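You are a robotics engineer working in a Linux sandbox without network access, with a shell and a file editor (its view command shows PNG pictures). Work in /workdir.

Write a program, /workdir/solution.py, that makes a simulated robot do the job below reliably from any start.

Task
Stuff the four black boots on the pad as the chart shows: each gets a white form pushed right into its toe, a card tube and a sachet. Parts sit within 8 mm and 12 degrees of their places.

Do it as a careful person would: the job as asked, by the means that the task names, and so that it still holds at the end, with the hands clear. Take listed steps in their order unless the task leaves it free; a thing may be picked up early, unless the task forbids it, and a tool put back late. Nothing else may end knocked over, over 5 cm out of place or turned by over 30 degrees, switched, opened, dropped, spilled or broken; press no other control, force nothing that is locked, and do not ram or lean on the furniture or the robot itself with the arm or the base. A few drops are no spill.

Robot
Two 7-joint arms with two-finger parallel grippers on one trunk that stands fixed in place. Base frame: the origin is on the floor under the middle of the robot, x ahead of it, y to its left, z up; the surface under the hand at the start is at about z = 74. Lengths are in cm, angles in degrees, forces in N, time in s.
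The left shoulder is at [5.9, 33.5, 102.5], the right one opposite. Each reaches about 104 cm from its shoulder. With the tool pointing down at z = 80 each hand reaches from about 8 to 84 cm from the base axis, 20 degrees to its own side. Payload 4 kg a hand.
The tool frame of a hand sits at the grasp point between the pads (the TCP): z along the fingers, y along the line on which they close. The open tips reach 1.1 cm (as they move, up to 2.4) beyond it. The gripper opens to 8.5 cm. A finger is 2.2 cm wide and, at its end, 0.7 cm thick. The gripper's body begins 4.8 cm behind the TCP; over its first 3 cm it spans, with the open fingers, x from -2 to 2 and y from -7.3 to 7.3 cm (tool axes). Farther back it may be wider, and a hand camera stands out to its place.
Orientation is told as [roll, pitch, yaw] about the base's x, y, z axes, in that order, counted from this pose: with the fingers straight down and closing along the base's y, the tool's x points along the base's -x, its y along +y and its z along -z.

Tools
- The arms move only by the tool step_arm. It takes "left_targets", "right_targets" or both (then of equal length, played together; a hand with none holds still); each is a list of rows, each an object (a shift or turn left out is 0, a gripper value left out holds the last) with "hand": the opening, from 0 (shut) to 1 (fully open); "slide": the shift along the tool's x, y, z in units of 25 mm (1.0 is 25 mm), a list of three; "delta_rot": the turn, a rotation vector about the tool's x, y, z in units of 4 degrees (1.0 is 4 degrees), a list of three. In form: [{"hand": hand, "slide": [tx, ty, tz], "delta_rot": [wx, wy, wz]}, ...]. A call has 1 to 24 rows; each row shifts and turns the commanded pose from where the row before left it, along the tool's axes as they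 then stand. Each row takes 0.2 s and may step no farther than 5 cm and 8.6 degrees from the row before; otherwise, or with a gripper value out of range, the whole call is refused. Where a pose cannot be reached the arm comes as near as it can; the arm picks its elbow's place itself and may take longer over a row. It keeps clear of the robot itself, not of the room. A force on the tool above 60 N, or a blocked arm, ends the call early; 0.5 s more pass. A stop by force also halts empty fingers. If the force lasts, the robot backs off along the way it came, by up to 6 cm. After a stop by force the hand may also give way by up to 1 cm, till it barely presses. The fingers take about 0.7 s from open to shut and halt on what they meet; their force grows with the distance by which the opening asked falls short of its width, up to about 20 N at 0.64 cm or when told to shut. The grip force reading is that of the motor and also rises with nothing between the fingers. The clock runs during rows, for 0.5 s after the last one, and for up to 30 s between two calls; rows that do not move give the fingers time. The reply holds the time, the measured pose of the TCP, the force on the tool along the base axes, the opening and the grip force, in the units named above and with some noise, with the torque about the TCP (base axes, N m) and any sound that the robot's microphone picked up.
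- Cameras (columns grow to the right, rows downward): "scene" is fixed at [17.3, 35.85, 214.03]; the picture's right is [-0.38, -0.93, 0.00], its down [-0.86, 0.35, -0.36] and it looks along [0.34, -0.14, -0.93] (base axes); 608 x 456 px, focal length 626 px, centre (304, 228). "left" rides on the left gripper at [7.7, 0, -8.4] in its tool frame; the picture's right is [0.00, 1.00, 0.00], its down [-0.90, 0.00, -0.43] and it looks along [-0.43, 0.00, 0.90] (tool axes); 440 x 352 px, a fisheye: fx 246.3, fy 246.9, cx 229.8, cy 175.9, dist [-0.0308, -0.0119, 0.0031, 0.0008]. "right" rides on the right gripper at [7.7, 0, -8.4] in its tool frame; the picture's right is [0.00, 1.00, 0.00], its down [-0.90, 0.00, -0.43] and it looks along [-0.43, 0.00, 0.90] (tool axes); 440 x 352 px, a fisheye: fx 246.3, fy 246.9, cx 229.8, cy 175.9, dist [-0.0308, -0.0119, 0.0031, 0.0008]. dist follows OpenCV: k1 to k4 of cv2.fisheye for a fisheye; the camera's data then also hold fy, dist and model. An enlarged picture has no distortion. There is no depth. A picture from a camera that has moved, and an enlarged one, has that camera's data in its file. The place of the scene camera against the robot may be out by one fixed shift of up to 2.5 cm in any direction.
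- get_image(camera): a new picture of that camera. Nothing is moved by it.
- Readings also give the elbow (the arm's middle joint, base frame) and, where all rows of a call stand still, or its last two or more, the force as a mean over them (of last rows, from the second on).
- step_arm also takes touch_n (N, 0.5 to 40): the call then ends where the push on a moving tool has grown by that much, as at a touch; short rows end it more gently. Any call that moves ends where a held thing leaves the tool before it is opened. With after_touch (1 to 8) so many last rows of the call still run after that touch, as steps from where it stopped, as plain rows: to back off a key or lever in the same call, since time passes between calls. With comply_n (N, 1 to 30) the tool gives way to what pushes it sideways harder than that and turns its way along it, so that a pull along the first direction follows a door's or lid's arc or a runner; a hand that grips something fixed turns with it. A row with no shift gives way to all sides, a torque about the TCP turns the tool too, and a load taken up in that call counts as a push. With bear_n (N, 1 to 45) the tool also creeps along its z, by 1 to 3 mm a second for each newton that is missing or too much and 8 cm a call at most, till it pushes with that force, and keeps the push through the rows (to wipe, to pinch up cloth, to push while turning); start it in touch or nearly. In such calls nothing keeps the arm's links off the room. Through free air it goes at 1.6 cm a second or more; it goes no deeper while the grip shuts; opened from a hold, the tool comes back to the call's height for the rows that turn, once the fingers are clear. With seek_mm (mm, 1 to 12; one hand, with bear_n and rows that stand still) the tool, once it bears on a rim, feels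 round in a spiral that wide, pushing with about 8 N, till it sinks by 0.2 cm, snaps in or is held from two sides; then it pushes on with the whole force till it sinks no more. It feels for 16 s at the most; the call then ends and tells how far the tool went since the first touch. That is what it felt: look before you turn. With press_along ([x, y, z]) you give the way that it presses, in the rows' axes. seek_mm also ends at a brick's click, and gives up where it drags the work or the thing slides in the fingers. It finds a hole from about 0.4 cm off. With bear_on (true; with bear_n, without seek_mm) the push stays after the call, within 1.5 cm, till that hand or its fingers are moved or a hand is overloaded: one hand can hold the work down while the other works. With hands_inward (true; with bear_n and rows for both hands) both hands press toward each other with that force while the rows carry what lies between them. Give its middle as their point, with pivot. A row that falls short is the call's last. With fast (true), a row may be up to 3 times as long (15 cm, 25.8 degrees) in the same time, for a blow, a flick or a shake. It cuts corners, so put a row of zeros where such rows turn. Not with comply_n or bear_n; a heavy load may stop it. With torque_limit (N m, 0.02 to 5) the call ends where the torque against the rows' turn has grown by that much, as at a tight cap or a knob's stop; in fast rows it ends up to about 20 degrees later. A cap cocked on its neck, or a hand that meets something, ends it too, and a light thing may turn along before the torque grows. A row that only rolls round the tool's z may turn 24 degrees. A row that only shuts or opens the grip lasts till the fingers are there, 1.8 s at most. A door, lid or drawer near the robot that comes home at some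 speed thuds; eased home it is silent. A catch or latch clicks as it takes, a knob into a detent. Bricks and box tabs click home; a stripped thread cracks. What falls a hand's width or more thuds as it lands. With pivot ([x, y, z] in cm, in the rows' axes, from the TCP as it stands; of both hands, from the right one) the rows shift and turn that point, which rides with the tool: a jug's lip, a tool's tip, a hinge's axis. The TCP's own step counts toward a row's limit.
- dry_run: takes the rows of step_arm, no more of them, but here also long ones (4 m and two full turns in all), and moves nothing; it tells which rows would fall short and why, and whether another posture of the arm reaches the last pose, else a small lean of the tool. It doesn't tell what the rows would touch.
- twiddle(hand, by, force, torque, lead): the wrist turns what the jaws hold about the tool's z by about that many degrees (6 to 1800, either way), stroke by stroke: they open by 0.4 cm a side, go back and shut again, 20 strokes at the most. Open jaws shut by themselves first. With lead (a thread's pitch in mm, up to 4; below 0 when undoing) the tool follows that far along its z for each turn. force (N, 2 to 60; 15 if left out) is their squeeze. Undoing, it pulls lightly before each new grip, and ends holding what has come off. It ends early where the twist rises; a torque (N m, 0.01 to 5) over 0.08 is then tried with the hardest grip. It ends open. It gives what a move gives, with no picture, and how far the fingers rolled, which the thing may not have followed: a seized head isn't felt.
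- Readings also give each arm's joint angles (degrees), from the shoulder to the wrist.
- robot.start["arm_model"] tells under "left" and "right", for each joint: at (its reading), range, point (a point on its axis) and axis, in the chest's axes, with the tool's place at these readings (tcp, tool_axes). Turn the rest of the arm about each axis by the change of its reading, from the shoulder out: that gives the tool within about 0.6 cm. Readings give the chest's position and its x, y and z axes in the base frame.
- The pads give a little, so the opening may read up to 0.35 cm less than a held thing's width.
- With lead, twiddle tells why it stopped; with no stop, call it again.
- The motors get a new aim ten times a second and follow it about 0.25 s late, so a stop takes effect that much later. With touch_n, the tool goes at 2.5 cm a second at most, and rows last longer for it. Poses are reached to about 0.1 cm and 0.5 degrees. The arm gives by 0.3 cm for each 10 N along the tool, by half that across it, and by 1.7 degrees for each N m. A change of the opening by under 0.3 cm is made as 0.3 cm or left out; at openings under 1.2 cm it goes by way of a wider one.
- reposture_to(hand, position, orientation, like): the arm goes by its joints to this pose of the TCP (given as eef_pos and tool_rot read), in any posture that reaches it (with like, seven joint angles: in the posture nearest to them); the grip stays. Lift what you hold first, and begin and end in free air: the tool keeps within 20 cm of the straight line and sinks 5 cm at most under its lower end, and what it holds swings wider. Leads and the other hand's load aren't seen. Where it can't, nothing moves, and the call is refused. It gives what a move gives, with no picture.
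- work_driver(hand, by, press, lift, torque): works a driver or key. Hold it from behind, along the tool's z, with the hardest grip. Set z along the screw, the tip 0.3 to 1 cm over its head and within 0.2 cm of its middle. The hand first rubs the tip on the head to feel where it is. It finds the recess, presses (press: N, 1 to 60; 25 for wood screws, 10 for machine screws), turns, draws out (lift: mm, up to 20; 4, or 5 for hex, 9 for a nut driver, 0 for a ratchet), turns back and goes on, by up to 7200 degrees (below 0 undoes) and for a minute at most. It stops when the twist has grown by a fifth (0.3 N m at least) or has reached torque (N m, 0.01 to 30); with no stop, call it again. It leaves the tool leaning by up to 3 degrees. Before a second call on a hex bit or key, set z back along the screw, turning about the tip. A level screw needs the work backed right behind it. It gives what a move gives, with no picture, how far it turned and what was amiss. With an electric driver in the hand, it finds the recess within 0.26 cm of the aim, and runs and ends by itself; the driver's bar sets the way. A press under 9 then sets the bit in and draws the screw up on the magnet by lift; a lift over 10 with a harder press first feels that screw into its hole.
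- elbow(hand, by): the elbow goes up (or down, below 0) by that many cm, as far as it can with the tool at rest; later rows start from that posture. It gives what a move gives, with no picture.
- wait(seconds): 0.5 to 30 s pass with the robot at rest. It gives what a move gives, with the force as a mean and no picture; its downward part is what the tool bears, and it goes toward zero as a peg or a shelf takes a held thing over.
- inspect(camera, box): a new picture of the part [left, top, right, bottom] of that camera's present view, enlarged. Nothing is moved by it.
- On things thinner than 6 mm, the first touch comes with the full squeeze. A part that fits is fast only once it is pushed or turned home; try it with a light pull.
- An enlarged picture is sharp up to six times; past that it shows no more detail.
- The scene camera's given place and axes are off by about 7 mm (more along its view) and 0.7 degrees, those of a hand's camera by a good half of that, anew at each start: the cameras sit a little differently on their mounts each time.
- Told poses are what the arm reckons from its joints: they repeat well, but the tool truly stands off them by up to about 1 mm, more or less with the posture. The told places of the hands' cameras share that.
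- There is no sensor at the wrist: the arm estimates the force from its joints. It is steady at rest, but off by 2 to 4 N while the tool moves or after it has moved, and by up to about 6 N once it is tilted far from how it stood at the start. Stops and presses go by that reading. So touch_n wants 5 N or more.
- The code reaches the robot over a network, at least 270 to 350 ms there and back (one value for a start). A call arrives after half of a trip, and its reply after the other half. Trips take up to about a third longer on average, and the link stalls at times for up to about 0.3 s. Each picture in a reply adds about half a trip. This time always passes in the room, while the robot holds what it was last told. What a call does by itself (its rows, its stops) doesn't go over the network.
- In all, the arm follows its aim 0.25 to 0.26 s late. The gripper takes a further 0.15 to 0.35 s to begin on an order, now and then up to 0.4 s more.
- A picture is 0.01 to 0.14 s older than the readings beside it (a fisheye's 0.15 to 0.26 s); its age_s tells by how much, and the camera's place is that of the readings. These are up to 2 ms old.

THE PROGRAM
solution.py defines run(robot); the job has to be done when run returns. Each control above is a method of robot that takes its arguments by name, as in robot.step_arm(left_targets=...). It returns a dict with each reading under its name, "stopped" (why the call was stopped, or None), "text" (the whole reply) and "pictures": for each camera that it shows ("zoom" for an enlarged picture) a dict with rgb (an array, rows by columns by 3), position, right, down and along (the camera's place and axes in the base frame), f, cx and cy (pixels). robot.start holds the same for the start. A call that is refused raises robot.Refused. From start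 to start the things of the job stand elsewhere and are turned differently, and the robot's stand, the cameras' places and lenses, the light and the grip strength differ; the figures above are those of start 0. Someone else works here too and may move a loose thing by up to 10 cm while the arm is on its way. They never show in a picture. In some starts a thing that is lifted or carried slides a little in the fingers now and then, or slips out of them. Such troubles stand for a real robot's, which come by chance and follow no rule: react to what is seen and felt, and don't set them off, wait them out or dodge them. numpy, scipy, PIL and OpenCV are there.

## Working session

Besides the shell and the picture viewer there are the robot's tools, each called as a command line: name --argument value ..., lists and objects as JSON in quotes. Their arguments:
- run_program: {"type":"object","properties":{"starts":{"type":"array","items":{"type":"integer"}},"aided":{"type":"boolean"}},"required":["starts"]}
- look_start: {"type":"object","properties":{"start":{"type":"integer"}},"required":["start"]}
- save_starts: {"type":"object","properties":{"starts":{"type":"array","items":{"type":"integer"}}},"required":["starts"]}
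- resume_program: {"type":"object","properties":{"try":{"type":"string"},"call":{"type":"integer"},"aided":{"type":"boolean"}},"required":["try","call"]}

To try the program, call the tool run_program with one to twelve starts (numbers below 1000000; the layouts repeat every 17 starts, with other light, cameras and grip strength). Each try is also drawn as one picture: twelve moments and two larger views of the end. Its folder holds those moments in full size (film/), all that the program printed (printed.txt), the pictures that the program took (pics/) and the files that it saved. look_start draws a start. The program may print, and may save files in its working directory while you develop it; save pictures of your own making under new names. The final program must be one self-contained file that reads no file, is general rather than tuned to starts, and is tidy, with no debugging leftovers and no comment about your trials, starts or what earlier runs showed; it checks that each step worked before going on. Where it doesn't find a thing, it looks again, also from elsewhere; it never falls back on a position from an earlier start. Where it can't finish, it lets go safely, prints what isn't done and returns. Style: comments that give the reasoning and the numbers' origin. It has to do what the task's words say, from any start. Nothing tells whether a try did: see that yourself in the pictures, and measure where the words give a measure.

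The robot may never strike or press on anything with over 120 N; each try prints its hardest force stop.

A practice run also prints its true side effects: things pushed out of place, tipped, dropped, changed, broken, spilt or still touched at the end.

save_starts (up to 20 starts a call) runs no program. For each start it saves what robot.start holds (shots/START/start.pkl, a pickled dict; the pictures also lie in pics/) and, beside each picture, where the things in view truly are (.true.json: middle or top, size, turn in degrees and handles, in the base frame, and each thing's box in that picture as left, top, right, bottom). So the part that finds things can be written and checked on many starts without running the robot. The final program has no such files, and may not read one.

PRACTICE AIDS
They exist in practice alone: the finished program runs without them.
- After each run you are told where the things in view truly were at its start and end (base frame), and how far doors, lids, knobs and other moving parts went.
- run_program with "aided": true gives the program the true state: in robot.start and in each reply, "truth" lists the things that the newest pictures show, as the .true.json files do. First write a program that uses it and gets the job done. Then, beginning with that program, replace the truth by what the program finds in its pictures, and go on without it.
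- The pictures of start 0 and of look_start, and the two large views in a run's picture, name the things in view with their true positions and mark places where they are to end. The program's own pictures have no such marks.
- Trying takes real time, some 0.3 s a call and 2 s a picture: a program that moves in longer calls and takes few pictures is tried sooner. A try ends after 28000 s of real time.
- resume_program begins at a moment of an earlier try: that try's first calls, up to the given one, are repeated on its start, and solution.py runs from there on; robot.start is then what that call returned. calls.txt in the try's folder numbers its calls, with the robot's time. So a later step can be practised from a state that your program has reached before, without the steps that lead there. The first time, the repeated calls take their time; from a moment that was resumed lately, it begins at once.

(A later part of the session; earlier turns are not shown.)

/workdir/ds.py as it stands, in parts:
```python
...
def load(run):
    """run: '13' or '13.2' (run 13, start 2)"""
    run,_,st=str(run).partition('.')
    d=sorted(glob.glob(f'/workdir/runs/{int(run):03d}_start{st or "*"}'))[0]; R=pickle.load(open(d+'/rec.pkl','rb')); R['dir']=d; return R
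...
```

```bash
cd /workdir && cat src/d_view.py src/e_shapes.py; cat t83.py
```

```text
# ---------------------------------------------------------------- pictures

CAMERA = shift(7.7, 0, -8.4) @ spin(-25.56 * Y) @ spin(90 * Z)  # the hand camera in the tool frame, as told
PINHOLE = (1 / 3, 2 / 15, 17 / 315, 62 / 2835)  # an enlarged picture as a fisheye: the tangent's series


def pick(mask, pixels):
    u, v = np.moveaxis(pixels.round().astype(int), -1, 0)
    return mask[v.clip(0, mask.shape[0] - 1), u.clip(0, mask.shape[1] - 1)]


class View:
    """A hand camera's picture. The mount corrects the camera's told place; white is the table's colour."""

    def __init__(self, picture, gap, mount=np.eye(4), white=160.0):
        self.rgb, self.gap = picture["rgb"], gap
        axes = np.c_[picture["right"], picture["down"], picture["along"]]
        self.told = pose(Rotation.from_matrix(axes).as_matrix(), picture["position"])
        self.focal = np.array([picture["f"], picture.get("fy", picture["f"])])
        self.centre = np.array([picture["cx"], picture["cy"]])
        self.lens = np.r_[picture.get("dist", PINHOLE)[::-1], 1]
        self.adjust(mount, white)

    def adjust(self, mount, white):
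        self.camera = self.told @ mount
        self.free = self.unhidden()
        # Tones put the table at 200; the square root evens out grain and contrast from black leather to white pulp.
        tone = 200 * np.sqrt((self.rgb + 2.0) / white)
        self.glare = gaussian_filter(self.rgb.max(-1), 1) >= 251  # a channel is at its end, so the colour is lost
        tone[self.glare] = tone[self.glare].max(-1, keepdims=True)
        grey = tone.mean(-1, keepdims=True)
        self.tone = np.float32(gaussian_filter(grey, (0.7, 0.7, 0)) + gaussian_filter(tone - grey, (1.1, 1.1, 0)))

    @property
    def eye(self):
        return self.camera[:3, 3]

    def project(self, points):
        """The pixels of points in the base frame, by OpenCV's fisheye model."""
        p = (points - self.eye) @ self.camera[:3, :3]
        r = np.hypot(p[..., 0], p[..., 1]) + 1e-9
        angle = np.minimum(np.arctan2(r, p[..., 2]), 1.4)
        return self.centre + self.focal * p[..., :2] * (angle * np.polyval(self.lens, angle ** 2) / r)[..., None]

    def rays(self, pixels):
        """Unit rays in the camera's own axes."""
        q = (pixels - self.centre) / self.focal
        r = angle = norm(q)[..., None] + 1e-9
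        for _ in range(8):
            angle = r / np.polyval(self.lens, angle ** 2)
        return np.concatenate([np.sin(angle) * q / r, np.cos(angle)], -1)

    def unhidden(self):
        """The pixels that show the room: not the hand, the picture's border or the fisheye's black corners."""
        mask = np.zeros(self.rgb.shape[:2], np.uint8)
        cv2.circle(mask, tuple(self.centre.astype(int).tolist()), 238, 1, -1)  # the radius of the lens's circle
        mask[:2] = mask[-2:] = mask[:, :2] = mask[:, -2:] = 0
        g, r = self.gap / 2, tip_reach(self.gap)
        # Corners of a finger, of its links and of the palm, in the tool frame, as they show in the camera.
        pieces = [[(1.1, g, r), (1.1, g + 0.7, r), (1.1, g + 1.35, r - 1.1), (1.1, g + 1.35, r - 3.8),
                   (1.1, g, r - 3.8)],
                  [(1.4, g, r - 3.7), (1.4, g + 2, r - 3.7), (1.4, g + 3.3, r - 4.6), (1.95, 0.3, -6.5),
                   (1.95, g + 0.1, r - 4.2), (1.4, 6.5 + 0.22 * g, -6.3), (2.0, 5, -8)],
                  [(2.1, 0, -4.7), (2.1, 2.5, -4.7), (2.1, 4, -8), (2.1, 0, -8)]]
        for piece, side in itertools.product(pieces, (-1, 1)):
            corners = np.vstack([np.multiply(piece, (front, side, 1)) for front in (-1, 1)])
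            pixels = self.project(put(self.told @ inv(CAMERA), corners))
            cv2.fillConvexPoly(mask, cv2.convexHull(pixels.round().astype(np.int32)), 0)
        return cv2.erode(mask, np.ones((5, 5), np.uint8)) > 0

    def behind(self, points):
        """The same view without what a convex thing with these points hides."""
        view, hidden = copy.copy(self), np.zeros(self.free.shape, np.uint8)
        cv2.fillConvexPoly(hidden, cv2.convexHull(self.project(points).round().astype(np.int32)), 1)
        view.free = self.free & (cv2.dilate(hidden, np.ones((11, 11), np.uint8)) == 0)
        return view

    def shows(self, pixels):
        return pick(self.free, pixels)

    def sample(self, pixels):
        q = pixels.astype(np.float32).reshape(len(pixels), -1, 2)
        return cv2.remap(self.tone, q, None, cv2.INTER_LINEAR, borderMode=cv2.BORDER_REPLICATE).reshape(
            *pixels.shape[:-1], 3)


# Things are found by their outlines. An outline is an array of edge elements, each four vectors: a point, the
# edge's direction, a step to one side (as far as the colour there holds), and a cue: how that side differs,
# as weights on the red, green and blue tones. The weights bring a usual edge to a contrast of 5 to 20.
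LIGHTER, EITHER = np.full(3, 1 / 3), np.zeros(3)
BLUER = np.array([-1.5, 0, 1.5])  # pulp is 3 % bluer than the table, in shadow too
BROWNER = -0.2 * BLUER


def pulp_colour(glare, *sides):
    """How much more like pulp the tones inside an outline are than those outside it, from -1 to 1.

    Blue less red is -1 to 4 on the table, as the light's colour changes over it; so the table just outside sets the
    level. A form lies 3 to 6.5 above that, the chart over 9. Where glare takes its colour, it is still lighter than
    the shadow round it.
    """
    red, green, blue = np.moveaxis(sides, -1, 0)
    level = np.median((blue - red)[1], -1, keepdims=True).clip(-1, 4)
    inside, outside = np.interp(blue - red - level, (0, 2, 7, 9.5), (0, 1, 1, 0)) * np.interp(green, (120, 150), (0, 1))
    return np.where(glare, np.clip((green[0] - green[1]) / 8, -1, 1), inside - outside)


def outline(points, side, cue, along=None):
    """Edge elements at the points of a curve."""
    points = np.asarray(points, float)
    along = np.gradient(points, axis=0) if along is None else along
    return np.stack(np.broadcast_arrays(points, unit(along), side, cue), 1)


def segment(a, b, side, cue, n=6):
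    """Edge elements on the line from a to b."""
    return outline(np.linspace(a, b, n + 2)[1:-1], side, cue, np.subtract(b, a))


def carried(M, edges):
    """The outline of a thing at the pose M."""
    out = edges.copy()
    out[:, :3] = edges[:, :3] @ M[:3, :3].T
    out[:, 0] += M[:3, 3]
    return out


def seen_as(shape, M, view):
    """shape(eye) gives the outline that an eye sees, both in the thing's own frame."""
    return shape(put(inv(M), view.eye))


def in_picture(view, edges):
    """The elements' pixels, and unit steps along them and across them toward their cue's side."""
    point, along, side, _ = edges.transpose(1, 0, 2)
    at = view.project(point)
    along = unit(view.project(point + 0.05 * along) - at)
    across = along[:, ::-1] * (1, -1)
    return at, along, across * np.where(dot(view.project(point + 0.1 * side) - at, across) < 0, -1, 1)[:, None]


def contrast(view, cue, a, b, along=np.zeros((1, 1, 2))):
    """How far the tones at the pixels a differ from those at b as the cues say (elements by rows)."""
    step = np.mean([view.sample(a + d) - view.sample(b + d) for d in along], 0)
    either = ~cue.any(1)[:, None] | (cue == BLUER).all(1)[:, None] & pick(view.glare, a)
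    return np.where(either, abs(step.mean(-1)), dot(step, cue[:, None])) * (view.shows(a) & view.shows(b))


def find_edges(view, edges, reach):
    """For each element the nearest clear edge in the picture: its normal, its pixel and a weight (0: none)."""
    at, along, across = in_picture(view, edges)
    offsets = np.arange(-reach, reach + 0.1, 0.5)
    a, b = (at[:, None] + (offsets + k)[:, None] * across[:, None] for k in (1, -1))
    found = contrast(view, edges[:, 3], a, b, [k * along[:, None] for k in (-1.5, 0, 1.5)])
    before, peak, after, offsets = found[:, :-2], found[:, 1:-1], found[:, 2:], offsets[1:-1]
    weight = np.where((peak >= before) & (peak > after) & (peak > 1.5), peak / (abs(peak) + 6), 0)  # grain: up to 1.5
    best = (weight * np.exp(-0.7 * (offsets / reach) ** 2)).argmax(1)
    before, peak, after, weight = (a[np.arange(len(best)), best] for a in (before, peak, after, weight))
    offset = offsets[best] + 0.25 * np.clip((after - before) / (2 * peak - before - after + 1e-6), -1, 1)
    return across, at + offset[:, None] * across, weight * view.shows(at)


def search(shape, views, attitudes, middle, extent, step, colour):
    """Slide a shape over a grid round the middle (x, y) in each attitude. Gives (score, pose), the best first."""
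    grid = np.array(list(itertools.product(*(np.arange(-e, e + 0.01, step) for e in extent), [0]))) + (*middle[:2], 0)
    blocks = np.unique((grid - grid[0]) // 12, axis=0, return_inverse=True)[1].ravel()  # an outline holds over 12 cm
    total, count = np.zeros((2, len(attitudes), len(grid)))
    for (k, A), view, block in itertools.product(enumerate(attitudes), views, range(blocks.max() + 1)):
        spots = grid[blocks == block]
        edges = carried(A, seen_as(shape, shift(*spots.mean(0)) @ A, view))
        edges = edges[edges[:, 3].any(1) & (norm(edges[:, 2]) > 0.25)]
        edges = edges[::1 + len(edges) // 45]
        if len(edges):
            a, b = (view.project(spots[:, None] + edges[:, 0] + sign * edges[:, 2]) for sign in (1, -1))
            shown, glare, a, b = view.shows(a) & view.shows(b), pick(view.glare, a), view.sample(a), view.sample(b)
            agrees = colour(glare, a, b) if colour else np.clip(dot(a - b, edges[:, 3]) / 4, -1, 1)
            worth = 0.03 + unit(view.eye - spots - edges[:, 0].mean(0))[:, 2] ** 8  # from above, less is hidden
            total[k, blocks == block] += worth * (shown * agrees).mean(1)
            count[k, blocks == block] += worth * shown.mean(1)
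    scores = total / (count + 0.06)  # a glimpse counts for less than a full view
    found, best = [], scores.max(0)
    while best.max() > 0.1 and len(found) < 12:
        i = best.argmax()
        found.append((best[i], shift(*grid[i]) @ attitudes[scores[:, i].argmax()]))
        best[norm(grid - grid[i]) < 4] = 0
    return found


def fit(shape, views, guess, spread, pivot):
    """Move a shape's outline onto the edges in the views. Gives its pose and how well it then matches.

    spread says how far the thing may be from the guess, in cm along and degrees about the pivot's axes.
    """
    scale, rest = np.diag(spread)[np.nonzero(spread)], inv(pivot) @ guess

    def placed(x):
        change, M = x @ scale, np.tile(np.eye(4), (*x.shape[:-1], 1, 1))
        M[..., :3, :3], M[..., :3, 3] = Rotation.from_rotvec(change[..., 3:], degrees=True).as_matrix(), change[..., :3]
        return pivot @ M @ rest

    def outlines(M):
        seen = [(view, seen_as(shape, M, view)) for view in views]
        return [(view, edges) for view, edges in seen if len(edges)]

    def settle(x):
        for reach in (5, 3, 2):  # pixels
            M = placed(x)
            seen = [(view, edges[:, 0], *find_edges(view, carried(M, edges), reach)) for view, edges in outlines(M)]

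            def misses(dx):
                M = placed(x + dx)
                return np.concatenate([weight * dot(view.project(put(M, points)) - pixels, across)
                                       for view, points, across, pixels, weight in seen] + [0.4 * (x + dx)])

            x = x + least_squares(misses, 0 * x, loss="cauchy", f_scale=reach / 6, max_nfev=10).x
        return placed(x), match(shape, views, placed(x))

    # Shadows and seams give false edges, so the whole range is tried roughly before the best places are settled.
    tries = np.random.default_rng(0).uniform(-1.2, 1.2, (min(3000, 40 ** len(scale)), len(scale)))
    poses, rough = placed(tries), np.zeros(len(tries))
    for view, edges in outlines(guess):
        edges = edges[::1 + len(edges) // 70]
        across = 2 * in_picture(view, carried(guess, edges))[2][:, None]
        at = view.project((poses[:, :3, :3] @ edges[:, 0].T + poses[:, :3, 3:]).transpose(2, 0, 1))
        found = contrast(view, edges[:, 3], at + across, at - across)
        rough += (found / (abs(found) + 10)).mean(0)
    starts = [0 * tries[0]]
    for _ in range(3):
        starts.append(tries[rough.argmax()])
        rough[norm(tries - starts[-1]) < 0.35] = -9
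    return max(map(settle, starts), key=lambda result: result[1])


def match(shape, views, M):
    """How well the pictures bear out the shape at this pose, from 0 to 1."""
    scores = []
    for view in views:
        edges = carried(M, seen_as(shape, M, view))
        if len(edges):
            across, pixels, weight = find_edges(view, edges, 2.5)
            at = view.project(edges[:, 0])
            scores += list((np.minimum(2 * weight, 1) * np.exp(-dot(at - pixels, across) ** 2 / 2))[view.shows(at)])
    return sum(scores) / max(len(scores), 16)


def pad_edges():
    """The edges of the open hand's pads as its own camera sees them, in the tool frame."""
    face, tip = 4.26, tip_reach(OPEN)
    inner, outer, root = face + 0.11, face + 0.635, tip - 3.74  # the light plate behind the dark rubber
    edges = np.vstack([segment((1.1, inner, tip - 0.3), (1.1, inner, root), Y, LIGHTER, 8),
                       segment((1.1, outer, tip - 1.4), (1.1, outer, root), -Y, LIGHTER),
                       segment((1.1, inner, root), (1.1, outer, root), Z, LIGHTER, 4),
                       segment((-1.1, face, tip - 0.3), (-1.1, face, root), -X, LIGHTER, 8),
                       segment((1, face, tip), (-1, face, tip), Z, LIGHTER)])
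    return np.vstack([edges, carried(np.diag([1, -1, 1, 1]), edges)])


def matched_rays(views):
    """Rows of two views' numbers and their rays to a feature that both show."""
    sift = cv2.SIFT_create(contrastThreshold=0.02, enable_precise_upscale=True)
    found, pairs = [], []
    for view in views:
        grey = cv2.cvtColor(view.rgb, cv2.COLOR_RGB2GRAY)
        grey = cv2.resize(grey, None, fx=2, fy=2, interpolation=cv2.INTER_CUBIC)
        keys, looks = sift.detectAndCompute(grey, view.free.astype(np.uint8).repeat(2, 0).repeat(2, 1))
        found.append((view.rays(np.array([k.pt for k in keys]).reshape(-1, 2) / 2 - 0.25), looks))
    for i, j in itertools.combinations(range(len(views)), 2):
        if norm(views[i].eye - views[j].eye) > 3 and min(len(found[i][0]), len(found[j][0])) > 2:
            for a, b in cv2.BFMatcher().knnMatch(found[i][1], found[j][1], k=2):
                if a.distance < 0.7 * b.distance:  # Lowe's ratio test
                    pairs.append([i, j, *found[i][0][a.queryIdx], *found[j][0][a.trainIdx]])
    return np.array(pairs).reshape(-1, 8)


def calibrate(views):
    """A camera's true seat on its mount and the table's colour in it, from several views with the hand open.

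    Rays to a far feature must meet, which settles the camera's turn; the finger pads must show where they are,
    which settles its place.
    """
    pairs, told = matched_rays(views), np.array([view.told for view in views])

    def mount(x):
        return shift(*x[:3]) @ spin(x[3:])

    def ray_misses(x, pairs):
        A, B = ((told @ mount(x))[pairs[:, k].astype(int)] for k in (0, 1))
        a, b = dot(A[:, :3, :3], pairs[:, None, 2:5]), dot(B[:, :3, :3], pairs[:, None, 5:])
        across_a, across_b = (np.cross(B[:, :3, 3] - A[:, :3, 3], ray) for ray in (a, b))
        return views[0].focal[0] * dot(across_a, b) / np.hypot(norm(across_a), norm(across_b))  # pixels

    hand = copy.copy(views[0])  # in the mean of all views only the fingers stay sharp
    hand.tone, hand.free = np.mean([view.tone for view in views], 0), np.ones_like(hand.free)
    pads = carried(hand.told @ inv(CAMERA), pad_edges())
    x = np.zeros(6)
    for limit, reach in ((6, 0), (2, 0), (1.5, 3), (1, 2)):  # pixels
        good = pairs[abs(ray_misses(x, pairs)) < limit]
        hand.camera = hand.told @ mount(x)
        if reach == 3:  # the pads may be 25 pixels from where they are expected, so they are searched for first
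            moved = fit(lambda eye: pads, [hand], np.eye(4), (0.6, 0.6, 0.6, 0, 0, 0), hand.told)[0]
            x[:3] -= moved[:3, 3] @ hand.told[:3, :3]
            hand.camera = hand.told @ mount(x)
        across, pixels, weight = find_edges(hand, pads, max(reach, 2))

        def misses(x):
            hand.camera = hand.told @ mount(x)
            on_pads = (reach > 0) * weight * dot(hand.project(pads[:, 0]) - pixels, across)
            # The rays' errors go together (they are the arm's), so their number must not outvote the pads.
            return np.r_[ray_misses(x, good) * min(1, 10 / np.sqrt(len(good) + 1)), on_pads, 0.5 * x]

        x = least_squares(misses, x, loss="soft_l1", f_scale=0.3).x
    return mount(x), table_colour(views)


def table_colour(views):
    """The commonest light colour on a grid over the table."""
    grid = np.array(list(itertools.product(range(34, 90), range(-60, 80), [TABLE])))
    colours = []
    for view in views:
        pixels = view.project(grid)
        u, v = pixels[view.shows(pixels)].round().astype(int).T
        colours.append(gaussian_filter(view.rgb + 2.0, (1.5, 1.5, 0))[v, u])
    colours = np.vstack(colours)
    colours = colours[colours[:, 1] > 0.7 * np.percentile(colours[:, 1], 85)]
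    blue = colours[:, 2] / colours[:, 0]
    for width in (0.06, 0.03, 0.015, 0.015):
        alike = abs(blue - np.median(blue)) < width
        colours, blue = colours[alike], blue[alike]
    return colours.mean(0)


# ---------------------------------------------------------------- the things' shapes, measured in pictures

def ring(a, b, z, side, cue, n=36):
    """An ellipse round the z axis; side is the step outward."""
    t = np.arange(n) * 360 / n
    along = np.c_[-a * sin(t), b * cos(t), 0 * t]
    return outline(np.c_[a * cos(t), b * sin(t), z + 0 * t], side * unit(np.cross(along, Z)), cue, along)


# A form is a thin shell, open below and behind. Its frame lies on the table, x toward the tip. Each rib, from the
# cut rear edge to the tip, gives the x and z of its feet, the x and z of its crest, and its half width.
RIBS = [(-2.5, 0.2, -8.0, 9.35, 3.33), (-1.15, 0.2, -4.6, 6.35, 3.23), (1.0, 0.25, -1.3, 4.55, 3.13),
        (3.5, 0.25, 3.5, 3.8, 2.9), (5.45, 0.3, 6.55, 2.95, 2.7), (6.3, 0.35, 7.9, 0.5, 2.4)]


def form_surface():
    foot_x, foot_z, crest_x, crest_z, width = PchipInterpolator(range(6), RIBS)(np.linspace(0, 5, 21)).T[..., None]
    t = np.linspace(2, 178, 31)
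    aside, rise = np.sign(cos(t)) * abs(cos(t)) ** 0.87, sin(t) ** 0.87  # a little squarer than an ellipse
    return np.stack([foot_x + (crest_x - foot_x) * rise ** 0.53, width * aside, foot_z + (crest_z - foot_z) * rise], -1)


FORM = form_surface()
FORM_NORMALS = unit(np.cross(np.gradient(FORM, axis=1), np.gradient(FORM, axis=0)))
FORM_FOOT = np.array([-3.3, 0, 0.4])  # between its rear lower corners
FORM_ARCH = outline(FORM[0], -0.3 * FORM_NORMALS[0], LIGHTER)  # its rear edge, from behind and against a boot


def form_outline(eye):
    """Where the shell turns away from the eye, and those of its free edges that face it."""
    sight = unit(eye - FORM)
    facing, forward = dot(FORM_NORMALS, sight), unit(np.gradient(FORM, axis=0))
    points, inward, along = [], [], []
    for f, S, N in ((facing, FORM, FORM_NORMALS), (facing.T, FORM.swapaxes(0, 1), FORM_NORMALS.swapaxes(0, 1))):
        i, j = np.nonzero(f[:, 1:] * f[:, :-1] < 0)  # where the surface turns away
        s = (f[i, j] / (f[i, j] - f[i, j + 1]))[:, None]
        points.append(S[i, j] + s * (S[i, j + 1] - S[i, j]))
        inward.append(-N[i, j] - s * (N[i, j + 1] - N[i, j]))
        along.append(np.cross(inward[-1], eye - points[-1]))
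    outside, below = facing > 0, eye[2] < 0
    cut = dot(forward[0], sight[0]) < -0.3  # where the rear edge shows its brown cut face
    for where, into, shown in ((np.s_[:, 0], FORM[:, 1] - FORM[:, 0], outside[:, 0] != below),
                               (np.s_[:, -1], FORM[:, -2] - FORM[:, -1], outside[:, -1] != below),
                               (np.s_[-1, ::2], -forward[-1, ::2], outside[-1, ::2] != below),
                               (np.s_[0], forward[0], (outside[0] | below) & ~cut)):
        points.append(FORM[where][shown])
        inward.append(into[shown])
        along.append(np.gradient(FORM[where], axis=0)[shown])
    points, inward, along = np.vstack(points), unit(np.vstack(inward)), np.vstack(along)
    behind = dot(eye - FORM[0, 15], (-0.88, 0, -0.47)) > -0.5 * abs(eye[1])  # the plane of the rear edge
    cut &= outside[0] | behind
    rear, out, round_ = FORM[0][cut], FORM_NORMALS[0][cut], np.gradient(FORM[0], axis=0)[cut]
    return np.vstack([outline(points, 1.5 * inward, BLUER, along), outline(points, 0.5 * inward, EITHER, along),
                      outline(rear, -0.1 * out, BROWNER - LIGHTER / 2, round_)])


def boot_rim(out, side):
    """A line round a boot's mouth, so far outside the middle of its piping. It rises toward both ends.

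    A boot's frame lies under the middle of its length, at floor level, x toward the toe.
    """
    rim = ring(6.06 + out, 3.73 + out, 91.02, side, LIGHTER, 48)
    c = rim[:, 0, 0] / (6.06 + out)
    rim[:, 0] += np.c_[-6.85 + 0 * c, 0 * c, 0.74 * c ** 2 + 0.35 * c]
    return rim[c > -0.99]


# The pull tab stands at the back of the mouth, and tells the heel's end from the toe's.
TAB = np.vstack([segment((-12.67, 0.67 * k, 92), (-13.13, 0.67 * k, 93.9), 0.3 * k * Y, LIGHTER, 4) for k in (-1, 1)]
                + [segment((-13.13, -0.67, 93.9), (-13.13, 0.67, 93.9), 0.2 * (Z - X), LIGHTER, 3)])
MOUTH = np.vstack([boot_rim(0, 0.6), TAB])
TUBE_OUT, TUBE_IN, TUBE_LONG = 2.76, 2.485, 16.0  # its radii and its length
TUBE_END = np.vstack([ring(2.8, 2.8, TUBE_LONG, -0.1, EITHER), ring(2.47, 2.47, TUBE_LONG, 0.1, LIGHTER)])  # in a boot


def tube_outline(eye):
    """A tube's frame lies in its lower end."""
    edges = []
    for z, facing in ((0, eye[2] < 0), (TUBE_LONG, eye[2] > TUBE_LONG)):
        outer = ring(TUBE_OUT, TUBE_OUT, z, -0.4, BROWNER, 28)
        near = dot(eye[:2] - outer[:, 0, :2], outer[:, 0, :2]) > 0
        if facing:
            outer[near, 2] /= 4
            outer[near, 3] = LIGHTER  # the cut end against the wall
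            far = ring(TUBE_IN, TUBE_IN, TUBE_LONG - z, 0.2, EITHER, 28)  # as far as it shows through the bore
            through = eye + (far[:, 0] - eye) * (z - eye[2]) / (TUBE_LONG - z - eye[2])
            edges += [outer, ring(TUBE_IN, TUBE_IN, z, 0.1, LIGHTER, 28), far[norm(through[:, :2]) < TUBE_IN - 0.15]]
        else:
            outer[:, 2] = 0.4 * np.sign(TUBE_LONG / 2 - z) * Z
            edges.append(outer[near])
    away = norm(eye[:2])
    for k in (-1, 1) if away > TUBE_OUT + 1 else ():
        a = np.degrees(np.arctan2(eye[1], eye[0]) + k * np.arccos(TUBE_OUT / away))
        out = np.array([cos(a), sin(a), 0])
        edges.append(segment(TUBE_OUT * out, TUBE_OUT * out + TUBE_LONG * Z, -0.6 * out, BROWNER, 13))
    return np.vstack(edges)


SLOTS = [(x, y) for x in (-3.58, 3.58) for y in (-2.46, 2.46)]  # in the sachets' rack; each is 4.26 by 1


def rack_outline(eye):
    """The rack's frame lies on the table, x along its slots."""
    a, b, top = 6.95, 4.47, 2.16  # half its length, half its width, its height
    edges = []
    for x, y in SLOTS:
        mirror = np.diag([np.sign(x), np.sign(y), 1, 1])
        end, flank = np.where(put(mirror, eye)[:2] > (a, b), 0, top)  # of a side that shows, the foot is the outline
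        quarter = [segment((a, 0, end), (a, b, end), -0.6 * X, BROWNER, 4),
                   segment((0, b, flank), (a, b, flank), -0.6 * Y, BROWNER, 6)]
        edges += [carried(mirror, e) for e in quarter]
        for k in (-1, 1):
            edges += [segment((x - 2.13, y + 0.5 * k, top), (x + 2.13, y + 0.5 * k, top), 0.1 * k * Y, LIGHTER, 4),
                      segment((x + 2.13 * k, y - 0.5, top), (x + 2.13 * k, y + 0.5, top), 0.1 * k * X, LIGHTER, 2)]
    return np.vstack(edges)


# The chart is a white board of 42 by 30 cm that leans back by 30 degrees. Its frame lies under its lower edge.
BOARD = np.array([(0, -21, 0.4), (0, 21, 0.4), (15, 21, 26.4), (15, -21, 26.4)])
CHART = np.vstack([segment(a, b, 0.5 * unit(c - b), LIGHTER, 14)
                   for a, b, c in zip(BOARD, np.roll(BOARD, 1, 0), np.roll(BOARD, 2, 0))])
# A sachet is a pillow of 4 x 0.8 x 5.2 cm. Its frame lies in its lower seam, x along that.
PILLOW = np.array([*itertools.product((-2, 2), [0], (0, 5.2)),
                   *itertools.product((-0.8, 0.8), (-0.36, 0.36), (1.3, 3.9))])


def sachet_outline(eye):
    """The hull of its corners, as the eye sees them."""
    sight = unit(2.6 * Z - eye)
    seen = (PILLOW - eye) @ axes_along(sight, np.roll(sight, 1) * (1, -1, 2))
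    corners = PILLOW[cv2.convexHull(np.float32(seen[:, :2] / seen[:, 2:]), returnPoints=False)[:, 0]]
    edges = []
    for a, b in zip(corners, np.roll(corners, 1, 0)):
        across = np.cross(b - a, sight)
        inward = unit(across) * np.sign(dot(across, 2.6 * Z - a))
        edges += [segment(a, b, step * inward, cue, 1 + int(1.5 * norm(across)))
                  for step, cue in ((0.35, BLUER), (0.2, EITHER))]
    return np.vstack(edges)
"""dev: the any-attitude tube search on recorded rummage views"""
import ds,sys,numpy as np,pickle,final as F,time
np.set_printoptions(suppress=True,precision=1,linewidth=200)
def groups(R):
    out=[];cur=None
    for e in R['log']:
        if e['name']=='get_image' and 'rummage' in e['tag']:
            if cur is None or e['n']-cur[-1]['n']>14 or len(cur)==4: cur=[]; out.append(cur)
            cur.append(e)
        elif e['name']=='get_image': cur=None
    return out
def views(R,g): return [F.View(dict(p,position=F.put(F.pose(F.Rotation.from_euler('xyz',e['read'][k+'_tool_rot'],degrees=True).as_matrix(),e['read'][k+'_eef_pos'])@F.DOWN,F.CAMERA[:3,3])),e['read'][k+'_finger_gap'],*R['cal'][k]) for e in g for k,p in e['pics'].items()]

def test(run,n=5):
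    pass
    R=ds.load(run)
    for g in groups(R)[:n]:
        T={}
        for e in g:
            for t in e['truth'] or []:
                if 'tube' in t['name']: T[tuple(np.round(np.array(t['centre'])/2))]=t
        V=views(R,g); place=V[0].eye; t0=time.time()
        G=[g.pose for g in F.itertools.islice(F.brown_rods(V,place),8)]; t1=time.time()
        S=F.spot_tubes(V,place)
        out=[]
        for t in T.values():
            if abs(np.array(t['centre'])-place)[:2].max()>26 or t['centre'][2]<70: continue
            tilt=min(t['tilt'],180-t['tilt']); s=min(S,key=lambda s:F.norm(s.centre-t['centre']),default=None)
            if s and F.norm(s.centre-t['centre'])<3: out.append(f"ok({tilt},z{t['centre'][2]:.0f}: {F.norm(s.centre-t['centre']):.1f} {F.acos(abs(s.pose[2,2]))-tilt:+.0f}d s{s.score:.2f} f{s.fill:.2f} n{s.n})"); S.remove(s)
            else: out.append(f"MISS({tilt},{t['centre']} g{min([F.norm(F.put(M,(0,0,8))-t['centre']) for M in G],default=99):.1f})")
        out+=[f"FALSE({s.centre} t{F.acos(abs(s.pose[2,2])):.0f} s{s.score:.2f} f{s.fill:.2f} n{s.n})" for s in S if min([F.norm(s.centre-t['centre']) for t in T.values()],default=9)>1.5]
        print(run,g[0]['n'],f'{len(G)}g {t1-t0:.1f}s {time.time()-t1:.1f}s',*out,flush=True)
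if __name__=='__main__':
    for run in sys.argv[2:]: test(run,int(sys.argv[1]))
```

```bash
cd /workdir && cat lg.sh; ./lg.sh runs/073_start16 405 428 | cut -c1-330; ls runs/073_start16 runs/073_start16/film; ls runs/073_start16/pics | awk -F_ '$1>=395 && $1<=440'
```

```text
#!/bin/bash
# lg.sh RUNDIR from to
awk -v a=$2 -v b=$3 '{n=substr($1,2)+0} n>=a && n<=b' runs/$1/log.txt | grep -v "\] boot 0\.\|tube_in\|refit boot\|would_reach\|\] tongue\|has_sachet\|reposture\|heard: thud\|\] hold" | sed 's/np.float64//g; s/  */ /g; s/\[ /[/g' | cut -c1-${4:-230}
runs/073_start16:
calls.txt
film
film.png
log.txt
pics
printed.txt
rec.pkl
solution.py

runs/073_start16/film:
00_0s.png
01_41s.png
02_68s.png
03_126s.png
04_215s.png
05_302s.png
06_377s.png
07_541s.png
08_754s.png
09_987s.png
10_1099s.png
11_1200s.png
402_right.json
402_right.png
405_right.json
405_right.png
409_right.json
409_right.png
420_right.json
420_right.png
427_left.json
427_left.png
435_right.json
435_right.png
439_right.json
439_right.pngawk: fatal: cannot open file `runs/runs/073_start16/log.txt' for reading: No such file or directory
```

```bash
cd /workdir && ./lg.sh 073_start16 395 430 330; cat rec.py; cat ds.py; sed -n 1,60p runs/073_start16/printed.txt | cut -c1-900
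```

```text
[399] refit tube 0.18 [67.08 -46.39 74.17] -15.8 err [4.58 -37.59] yaw -122.0 tilt 89
[399] PRINT Trouble: the tube is not where it was.
[409] refit tube 0.22 [67.08 -44.39 76. ] -6.3 err [4.58 -35.59] yaw -122.0 tilt 89
[409] refit tube 0.21 [67.08 -44.39 80. ] -6.3 err [4.58 -35.59] yaw -122.0 tilt 89
[409] refit tube 0.25 [63.08 -43.39 76. ] -6.3 err [0.58 -34.59] yaw -122.0 tilt 89
[409] refit tube 0.23 [67.08 -55.39 76. ] -6.3 err [4.58 -46.59] yaw -122.0 tilt 89
[409] refit tube 0.25 [63.08 -56.39 75. ] -6.3 err [0.58 -47.59] yaw -122.0 tilt 89
[409] refit tube 0.31 [59.08 -43.39 76. ] -6.3 err [-3.42 -34.59] yaw -122.0 tilt 89
[409] refit tube 0.20 [63.08 -43.39 80. ] -6.3 err [0.58 -34.59] yaw -122.0 tilt 89
[409] refit tube 0.20 [68.08 -54.39 80. ] -6.3 err [5.58 -45.59] yaw -122.0 tilt 89
[409] rummage [67.08 -46.39 74.17]
[421] bring_tube.approach stopped: stopped in row 7 (left hand): the force on the tool passed its limit at 80 N (the readings
[421] bring_tube.approach said: ['stops so far: 1, the hardest at 80 N']
[421] PRINT Trouble: the arm was stopped.
[422] recover said: ['stops so far: 1, the hardest at 80 N']
[424] use.park said: ['stops so far: 1, the hardest at 80 N']
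[425] park.unwind said: ['stops so far: 1, the hardest at 80 N']
[426] park.unwind said: ['stops so far: 1, the hardest at 80 N']
[428] recover.rummage said: ['stops so far: 1, the hardest at 80 N']
"""dev only: wraps the robot, keeps every picture with its truth and readings, logs to log.txt"""
import pickle, numpy as np, traceback, time, sys
class Rec:
    def __init__(s,robot):
        s._r=robot; s.start=robot.start; s.Refused=robot.Refused; s.log=[]; s.n=0; s.tag=''; s.last=robot.start; s.truth=robot.start.get('truth'); s.f=open('log.txt','w')
    def say(s,*a): print(f'[{s.n}]',*a,file=s.f,flush=True)
    def __getattr__(s,name):
        f=getattr(s._r,name)
        def call(**kw):
            s.n+=1
            try: r=f(**kw)
            except s.Refused as e: s.say(f'{name} REFUSED {e}'); raise
            fr=sys._getframe(1); names=[]
            while fr:
                if fr.f_code.co_filename.endswith('final.py') and fr.f_code.co_name not in ('look','run','look_at','<listcomp>','move','travel','finds_way','follow','persist','look_from','look_aslant'): names.append(fr.f_code.co_name)
                fr=fr.f_back
            tag='.'.join(names[::-1][-2:]) or s.tag
            if name=='reposture_to': s.say('reposture', s.last[kw['hand']+'_joint angles'],r[kw['hand']+'_joint angles'])
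            if 'left_eef_pos' in r: s.last=r
            if r.get('stopped'): s.say(f'{tag} stopped: {r["stopped"][:90]}')
            if name=='dry_run' and 'short' in r['text']: s.say(f'{tag} dry: {r["text"][:160]}')
            if 'text' in r and name!='dry_run':
                extra=[l for l in r['text'].split('\n') if 'times; it has' not in l and not l.startswith(('t:','head pan','left_','right_','chest','left joints','right joints','taken','every row','stopped'))]
                if extra: s.say(f'{tag} said: {extra}')
            e=dict(n=s.n,name=name,tag=tag,kw={k:v for k,v in kw.items() if 'targets' not in k},read={k:v for k,v in s.last.items() if k not in('pictures','text','truth','arm_model')},truth=r.get('truth') if r.get('pictures') else None,pics=r.get('pictures'))
            if e['truth']: s.truth=e['truth']
            s.log.append(e); return r
        return call
    def dump(s,**kw): pickle.dump(dict(start=s.start,log=s.log,**kw),open('rec.pkl','wb'))
def drive(robot,fn=None):
    import final as F
    np.set_printoptions(suppress=True,precision=2,linewidth=200)
    r=Rec(robot); t=time.process_time()
    def both(*a): print(f'[{r.n}]',*a); r.say('PRINT',*a)
    F.print=both
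    def near(thing):
        name={'boot':'black boot','rack':'none'}.get(thing.name,thing.name); c=F.put(thing.pose,{'boot':(0,0,84),'form':(0,0,4.9)}.get(thing.name,thing.middle))
        T=[x for x in r.truth or [] if name in x['name']]
        if not T: return ''
        x=min(T,key=lambda x:F.norm(c-x['centre'])); return f"err {(c-x['centre'])[:2]} yaw {x['yaw']} tilt {x['tilt']}"
    def wrap(cls,name,after):
        f=getattr(cls,name)
        def g(self,*a,**k):
            out=f(self,*a,**k); after(self,out,*a); return out
        setattr(cls,name,g)
    wrap(F.Thing,'refit',lambda s,o,*a: sys._getframe(2).f_code.co_name not in('spot','inspect') and r.say('refit',s.name,f'{s.score:.2f}',s.centre,round(F.heading(s.pose),1),near(s)))
    wrap(F.Boot,'sharpen',lambda s,o,*a: r.say('boot',f'{s.score:.2f}',s.centre,round(F.heading(s.pose),1),near(s)))
    wrap(F.Boot,'tongue',lambda s,o,*a: r.say('tongue',o and round(o,2)))
    wrap(F.Boot,'see_tube',lambda b,o,v: r.say('tube_in',o and (F.inv(b.pose@F.HEEL)@o.pose)[:3,3],o and near(o)))
    wrap(F.Boot,'sachet_lean',lambda b,o,v: r.say('sachet_lean',o)); wrap(F.Boot,'has_sachet',lambda b,o,v: r.say('has_sachet',o))
    wrap(F.Job,'shift_tube',lambda s,o,b,*a: r.say('SHIFTED',len(a)))
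    wrap(F.Job,'on_mark',lambda s,o,b: o or r.say('PUTBACK'))
    wrap(F.Job,'check_hold',lambda s,o,arm,*a: r.say('hold',f'{arm.load.score:.2f}',F.put(arm.load.in_hand,arm.load.middle),'gap',arm.gap,near(type(arm.load)(arm.pose@arm.load.in_hand))))
    wrap(F.Job,'take',lambda s,o,arm,th,*a: r.say('took',th.name,arm.side,'gap',arm.gap,'tilt',round(np.degrees(np.arccos(min(1,-arm.pose[2,2]))))))
    wrap(F.Job,'rummage',lambda s,o,*a: r.say('rummage',a[0],*[f'{x.name}{x.centre.round(1)}{x.score:.2f}{x.pose[2,:3]}' for x in o]))
    wrap(F.Job,'take_stock',lambda s,o: r.say('stock',*[f'{x.name}{x.centre[:2].round()}{x.score:.2f}' for x in s.boots+s.loose]))
    job=F.Job(r)
    try: fn(job,r) if fn else job.run()
    except Exception: print(traceback.format_exc()[-900:])
    finally:
        try: judge(r,F)
        except Exception: r.say(traceback.format_exc()[-600:])
        r.dump(cal={a.side:a.calibration for a in job.arms}); print('cpu',round(time.process_time()-t),'calls',r.n,'t',r.last['t'])

def judge(r,F):
    T=r.get_image(camera='scene').get('truth')
    if not T: return
    B0=[t for t in r.start['truth'] if 'black boot' in t['name']]
    for b,b0 in zip([t for t in T if 'black boot' in t['name']],B0):
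        B=F.flat(*b['centre'][:2],0,b['yaw']); out=f"JUDGE boot {F.norm(np.subtract(b['centre'],b0['centre'])):.1f} {b['yaw']-b0['yaw']:.0f}"
        for name,at in (('form',(3.9,0,81.4)),('tube',(-8,0,85.85)),('sachet',(-8,0,80.4))):
            c=[(F.put(F.inv(B),t['centre'])-at,t) for t in T if name in t['name']]; d,t=min(c,key=lambda x:F.norm(x[0]))
            out+=f" | {name} "+(f"{d.round(1)} t{t['tilt']}" if F.norm(d)<6 else '-')
        r.say(out)

def resumed(robot,run,fn):
    """dev: continue from a moment of an earlier run, with its calibration; the boots come from the truth"""
    import ds,final as F
    R=ds.load(run)
    class P:
        def __getattr__(s,n): return getattr(robot,n)
    p=P(); p.start={**R['start'],**{k:v for k,v in robot.start.items() if k!='truth'}}
    if 'left_eef_pos' not in robot.start: p.start.update(robot.wait(seconds=0.5)); p.start['truth']=R['start']['truth']
    def go(job,r):
        for a in job.arms: a.calibration=R['cal'][a.side]
        job.boots=[F.Boot(F.flat(*t['centre'][:2],0,t['yaw'])) for t in R['start']['truth'] if 'black boot' in t['name']]
        x,y,_=job.boots[0].pose[:3,3]-job.boots[3].pose[:3,3]
        job.pad=F.flat(*np.mean([b.pose[:3,3] for b in job.boots],0),np.degrees(np.arctan2(-x,y)))
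        for b in job.boots: b.mark=b.pose
        job.working=min(job.arms,key=lambda a:abs(a.pose[1,3]))
        fn(job,r)
    drive(p,go)

def saved_view(d,n,gap=8.5,cal=()):
    import final as F, json, cv2, glob
    f=glob.glob(f'{d}/pics/{n:03d}_*.png')[0]; p=json.load(open(f[:-4]+'.json')); p['rgb']=cv2.imread(f)[...,::-1].copy()
    return F.View(p,gap,*cal)
def make_pkl(name):
    """dev: a rec.pkl (start and calibration only) for a run of the self-contained program; needs save_starts"""
    import final as F, glob, json
    d='/workdir/runs/'+name; st=name.split('start')[1]
    start=pickle.load(open(f'/workdir/shots/{st}/start.pkl','rb'))
    T=json.load(open(glob.glob(f'/workdir/shots/{st}/pics/*scene.true.json')[0])); start['truth']=T if isinstance(T,list) else T['things']
    cal={}
    for side in ('left','right'):
        ns=sorted(int(f.split('/')[-1][:3]) for f in glob.glob(f'{d}/pics/*_{side}.png'))[1:7]
        cal[side]=F.calibrate([saved_view(d,n) for n in ns])
    pickle.dump(dict(start=start,log=[],cal=cal),open(d+'/rec.pkl','wb'))
import pickle,cv2,numpy as np,glob,sys
def load(run):
    """run: '13' or '13.2' (run 13, start 2)"""
    run,_,st=str(run).partition('.')
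    d=sorted(glob.glob(f'/workdir/runs/{int(run):03d}_start{st or "*"}'))[0]; R=pickle.load(open(d+'/rec.pkl','rb')); R['dir']=d; return R
def pics(R,tag=None,ns=None):
    out=[]
    for e in R['log']:
        if e['pics'] and (tag is None or e['tag'].startswith(tag)) and (ns is None or e['n'] in ns):
            for k,p in e['pics'].items(): out.append(dict(p,n=e['n'],tag=e['tag'],truth=e['truth'],read=e['read'],side=e['kw'].get('camera'),key=k))
    return out
def sheet(ims,labels,out='v/a.png',cols=4,sc=1.0,g=0.7):
    L=[]
    for im,l in zip(ims,labels):
        im=(255*(im/255.)**g).astype(np.uint8)
        if sc!=1: im=cv2.resize(im,None,fx=sc,fy=sc,interpolation=cv2.INTER_CUBIC if sc>1 else cv2.INTER_AREA)
        im=np.ascontiguousarray(im[...,::-1]); cv2.putText(im,l,(3,14),0,0.5,(0,255,255),1); L.append(im)
    H=max(i.shape[0] for i in L);W=max(i.shape[1] for i in L); M=np.zeros(((len(L)+cols-1)//cols*H,cols*W,3),np.uint8)
    for k,i in enumerate(L): M[k//cols*H:k//cols*H+i.shape[0],k%cols*W:k%cols*W+i.shape[1]]=i
    cv2.imwrite('/workdir/'+out,M)
if __name__=='__main__':
    P=[]; a=sys.argv[2]
    for run in sys.argv[1].split(','):
        R=load(run)
        if a[0].isdigit():
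            ns=set()
            for part in a.split(','):
                lo,_,hi=part.partition('-'); ns|=set(range(int(lo),int(hi or lo)+1))
            Q=pics(R,ns=ns)
        else:
            Q=[]
            for t in a.split(','):
                t,_,k=t.partition(':'); q=pics(R,t); Q+=q[int(k):][:1] if k else q
        P+=[dict(p,run=run) for p in Q]
    sheet([p['rgb'] for p in P],[f"{p['run']} {p['n']} {p['tag']}" for p in P],cols=int(sys.argv[3]) if len(sys.argv)>3 else 4,sc=float(sys.argv[4]) if len(sys.argv)>4 else 0.9,g=float(sys.argv[5]) if len(sys.argv)>5 else 0.7)
[80] DROP [-13.  21. 113.] R [-7,6,94]t89; [93] LAY R [1,-65,77]t76 [-2,-77,76]t81; [151] the tube is not where it was. R; OK
[211] DROP [ -6.  -7. 113.] R [5,-31,77]t90; OK
[276] DROP [-14. -10. 113.] R [5,-31,77]t90 [-10,-5,94]t89; [300] LAY R [5,-31,77]t89 [2,-79,75]t87 [2,-67,74]t66; OK
[370] DROP [ -5. -28. 102.] R [-2,-30,77]t89; [399] the tube is not where it was. R; [421] the arm was stopped. R [-2,-30,77]t88; [449] LAY R [2,-61,81]t51; OK
cpu 147 calls 514 t 1199.2
```

```bash
cd /workdir && cat > t84.py <<'E'
import ds,numpy as np,final as F
np.set_printoptions(suppress=True,precision=1,linewidth=200)
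R=ds.load('73.16')
for e in R['log']:
    if 408<=e['n']<=423:
        r=e['read']; print(e['n'],e['name'],e['tag'],{k:v for k,v in e['kw'].items()},'L',r['left_eef_pos'],r['left_tool_rot'],r['left_joint angles'],r['left_elbow'],r['left_ft_force'],r['left_wrist_torque'],'R',r['right_eef_pos'],r['right_elbow'])
for t in R['start']['truth']: print(t['name'],t['centre'],t['yaw'],t['size'])
E
python t84.py | cut -c1-420; sed -n 415,424p runs/073_start16/calls.txt | cut -c1-400
```

```text
408 step_arm recover.rummage {} L [41.99, 65.96, 117.03] [0.0, 9.8, -140.2] [-37.8, 17.2, 7.9, 64.0, -3.2, 89.2, 5.1] [15.51, 41.11, 142.69] [0.8, 3.1, -0.4] [-0.32, 0.15, 0.06] R [46.54, -55.86, 103.99] [-5.31, -73.4, 105.79]
409 get_image recover.rummage {'camera': 'right'} L [41.99, 65.96, 117.03] [0.0, 9.8, -140.2] [-37.8, 17.2, 7.9, 64.0, -3.2, 89.2, 5.1] [15.51, 41.11, 142.69] [0.8, 3.1, -0.4] [-0.32, 0.15, 0.06] R [46.54, -55.86, 103.99] [-5.31, -73.4, 105.79]
410 dry_run inspect.would_reach {} L [41.99, 65.96, 117.03] [0.0, 9.8, -140.2] [-37.8, 17.2, 7.9, 64.0, -3.2, 89.2, 5.1] [15.51, 41.11, 142.69] [0.8, 3.1, -0.4] [-0.32, 0.15, 0.06] R [46.54, -55.86, 103.99] [-5.31, -73.4, 105.79]
411 step_arm tube_step.inspect {} L [42.0, 65.97, 117.03] [-0.1, 9.8, -140.2] [-37.8, 17.2, 7.9, 64.0, -3.2, 89.2, 5.1] [15.51, 41.11, 142.69] [1.0, 2.3, 0.4] [-0.27, 0.09, 0.12] R [54.86, 0.97, 99.23] [35.31, -36.4, 132.5]
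412 get_image tube_step.inspect {'camera': 'right'} L [42.0, 65.97, 117.03] [-0.1, 9.8, -140.2] [-37.8, 17.2, 7.9, 64.0, -3.2, 89.2, 5.1] [15.51, 41.11, 142.69] [1.0, 2.3, 0.4] [-0.27, 0.09, 0.12] R [54.86, 0.97, 99.23] [35.31, -36.4, 132.5]
413 step_arm park.unwind {} L [41.99, 65.97, 117.04] [-0.1, 9.8, -140.2] [-37.8, 17.2, 7.9, 64.0, -3.2, 89.2, 5.1] [15.51, 41.11, 142.69] [0.3, 1.2, 0.3] [-0.15, 0.02, 0.3] R [54.91, 0.99, 116.95] [31.51, -33.99, 136.0]
414 reposture_to park.unwind {'hand': 'right', 'position': [np.float64(42.0), np.float64(-33.02), np.float64(117.0)], 'orientation': [np.float64(0.0), np.float64(0.0), np.float64(180.0)], 'like': [np.float64(0.0), 20, 0, 60, 0, 100, 0]} L [41.99, 65.97, 117.04] [-0.1, 9.8, -140.2] [-37.8, 17.2, 7.9, 64.0, -3.2, 89.2, 5.1] [15.51, 41.11, 142.69] [-0.4, 1.8, 0.1] [-0.19, -0.02, 0.08] R [41.99, -33.05, 116.96] [10.89, -
415 dry_run park.would_reach {} L [41.99, 65.97, 117.04] [-0.1, 9.8, -140.2] [-37.8, 17.2, 7.9, 64.0, -3.2, 89.2, 5.1] [15.51, 41.11, 142.69] [-0.4, 1.8, 0.1] [-0.19, -0.02, 0.08] R [41.99, -33.05, 116.96] [10.89, -34.4, 144.3]
416 step_arm use.park {} L [41.99, 65.97, 117.03] [-0.1, 9.8, -140.2] [-37.8, 17.2, 7.9, 64.0, -3.2, 89.2, 5.1] [15.51, 41.11, 142.69] [-1.1, 3.6, -1.0] [-0.4, -0.31, -0.03] R [41.91, -65.96, 117.14] [15.61, -40.82, 142.71]
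417 step_arm park.unwind {} L [41.99, 65.98, 117.04] [-0.1, 9.8, -140.2] [-37.8, 17.2, 7.9, 64.0, -3.2, 89.2, 5.1] [15.51, 41.11, 142.69] [-1.1, 3.5, -1.0] [-0.39, -0.32, -0.02] R [41.92, -65.95, 117.15] [15.5, -40.79, 142.7]
418 reposture_to park.unwind {'hand': 'right', 'position': [np.float64(42.0), np.float64(-66.0), np.float64(117.0)], 'orientation': [np.float64(0.0), np.float64(10.000000000000014), np.float64(140.0)], 'like': [np.float64(-42.49314545155683), 20, 0, 60, 0, 100, 0]} L [41.99, 65.97, 117.03] [-0.1, 9.8, -140.2] [-37.8, 17.2, 7.9, 64.0, -3.2, 89.2, 5.1] [15.51, 41.11, 142.69] [-1.0, 3.5, -1.0] [-0.38, -0.31, -0.02] R [4
419 dry_run approach.would_reach {} L [41.99, 65.97, 117.03] [-0.1, 9.8, -140.2] [-37.8, 17.2, 7.9, 64.0, -3.2, 89.2, 5.1] [15.51, 41.11, 142.69] [-1.0, 3.5, -1.0] [-0.38, -0.31, -0.02] R [41.92, -65.97, 117.0] [15.5, -40.79, 142.7]
420 step_arm bring_tube.approach {} L [56.17, -4.86, 100.76] [44.2, -22.8, -53.0] [93.8, 52.5, 72.3, 85.2, -12.1, 42.6, -175.1] [4.7, -0.71, 127.61] [0.5, 3.5, -1.5] [-0.16, 0.03, -0.09] R [41.92, -65.96, 117.01] [15.5, -40.69, 142.71]
421 step_arm bring_tube.approach {} L [56.53, -5.33, 88.68] [49.4, -24.0, -55.1] [97.2, 75.3, 81.4, 91.7, -41.4, 34.9, -163.8] [1.91, -7.7, 112.5] [0.9, 1.1, -0.5] [0.02, 0.18, 0.03] R [41.91, -65.95, 117.03] [15.5, -40.69, 142.71]
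422 step_arm recover {} L [54.17, -6.08, 93.4] [49.0, -24.2, -54.9] [101.0, 73.2, 87.6, 91.5, -41.6, 41.5, -161.6] [-0.61, -6.91, 114.09] [1.0, 3.1, -1.3] [-0.25, -0.01, -0.2] R [41.92, -65.96, 117.01] [15.5, -40.69, 142.71]
423 dry_run park.would_reach {} L [54.17, -6.08, 93.4] [49.0, -24.2, -54.9] [101.0, 73.2, 87.6, 91.5, -41.6, 41.5, -161.6] [-0.61, -6.91, 114.09] [1.0, 3.1, -1.3] [-0.25, -0.01, -0.2] R [41.92, -65.96, 117.01] [15.5, -40.69, 142.71]
marked boot pad [64.7, 21.0, 74.2] -90.0 [50.0, 31.0, 0.4]
left black boot [64.6, 39.2, 84.2] 0.0 [26.9, 10.3, 19.7]
right black boot [64.6, 28.0, 84.2] 0.0 [26.9, 10.3, 19.7]
left black boot [64.6, 14.0, 84.2] 0.0 [26.9, 10.3, 19.7]
right black boot [64.6, 2.8, 84.2] 0.0 [26.9, 10.3, 19.7]
white shoe form [51.0, 51.2, 78.9] 1.0 [15.5, 6.9, 10.0]
card tube [65.9, -13.8, 82.0] -68.0 [5.6, 5.6, 16.0]
silica gel sachet [49.3, -11.7, 77.1] -85.0 [4.0, 0.8, 5.2]
white shoe form [50.9, 65.6, 78.9] -4.0 [15.5, 6.9, 10.0]
card tube [60.5, -30.2, 82.0] 170.0 [5.6, 5.6, 16.0]
silica gel sachet [49.9, -18.8, 77.1] -85.0 [4.0, 0.8, 5.2]
white shoe form [74.1, 52.2, 78.9] -7.0 [15.5, 6.9, 10.0]
card tube [78.8, -11.0, 82.0] 14.0 [5.6, 5.6, 16.0]
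silica gel sachet [54.2, -11.2, 77.1] -85.0 [4.0, 0.8, 5.2]
white shoe form [68.8, 63.2, 78.9] 1.0 [15.5, 6.9, 10.0]
card tube [87.8, -24.0, 82.0] 34.0 [5.6, 5.6, 16.0]
415 960.9 s dry_run
416 964.2 s step_arm
417 965.3 s step_arm
418 966.4 s reposture_to
419 966.7 s dry_run
420 974.3 s step_arm
421 976.7 s step_arm
422 979.5 s step_arm
423 979.9 s dry_run
424 987.4 s step_arm
```

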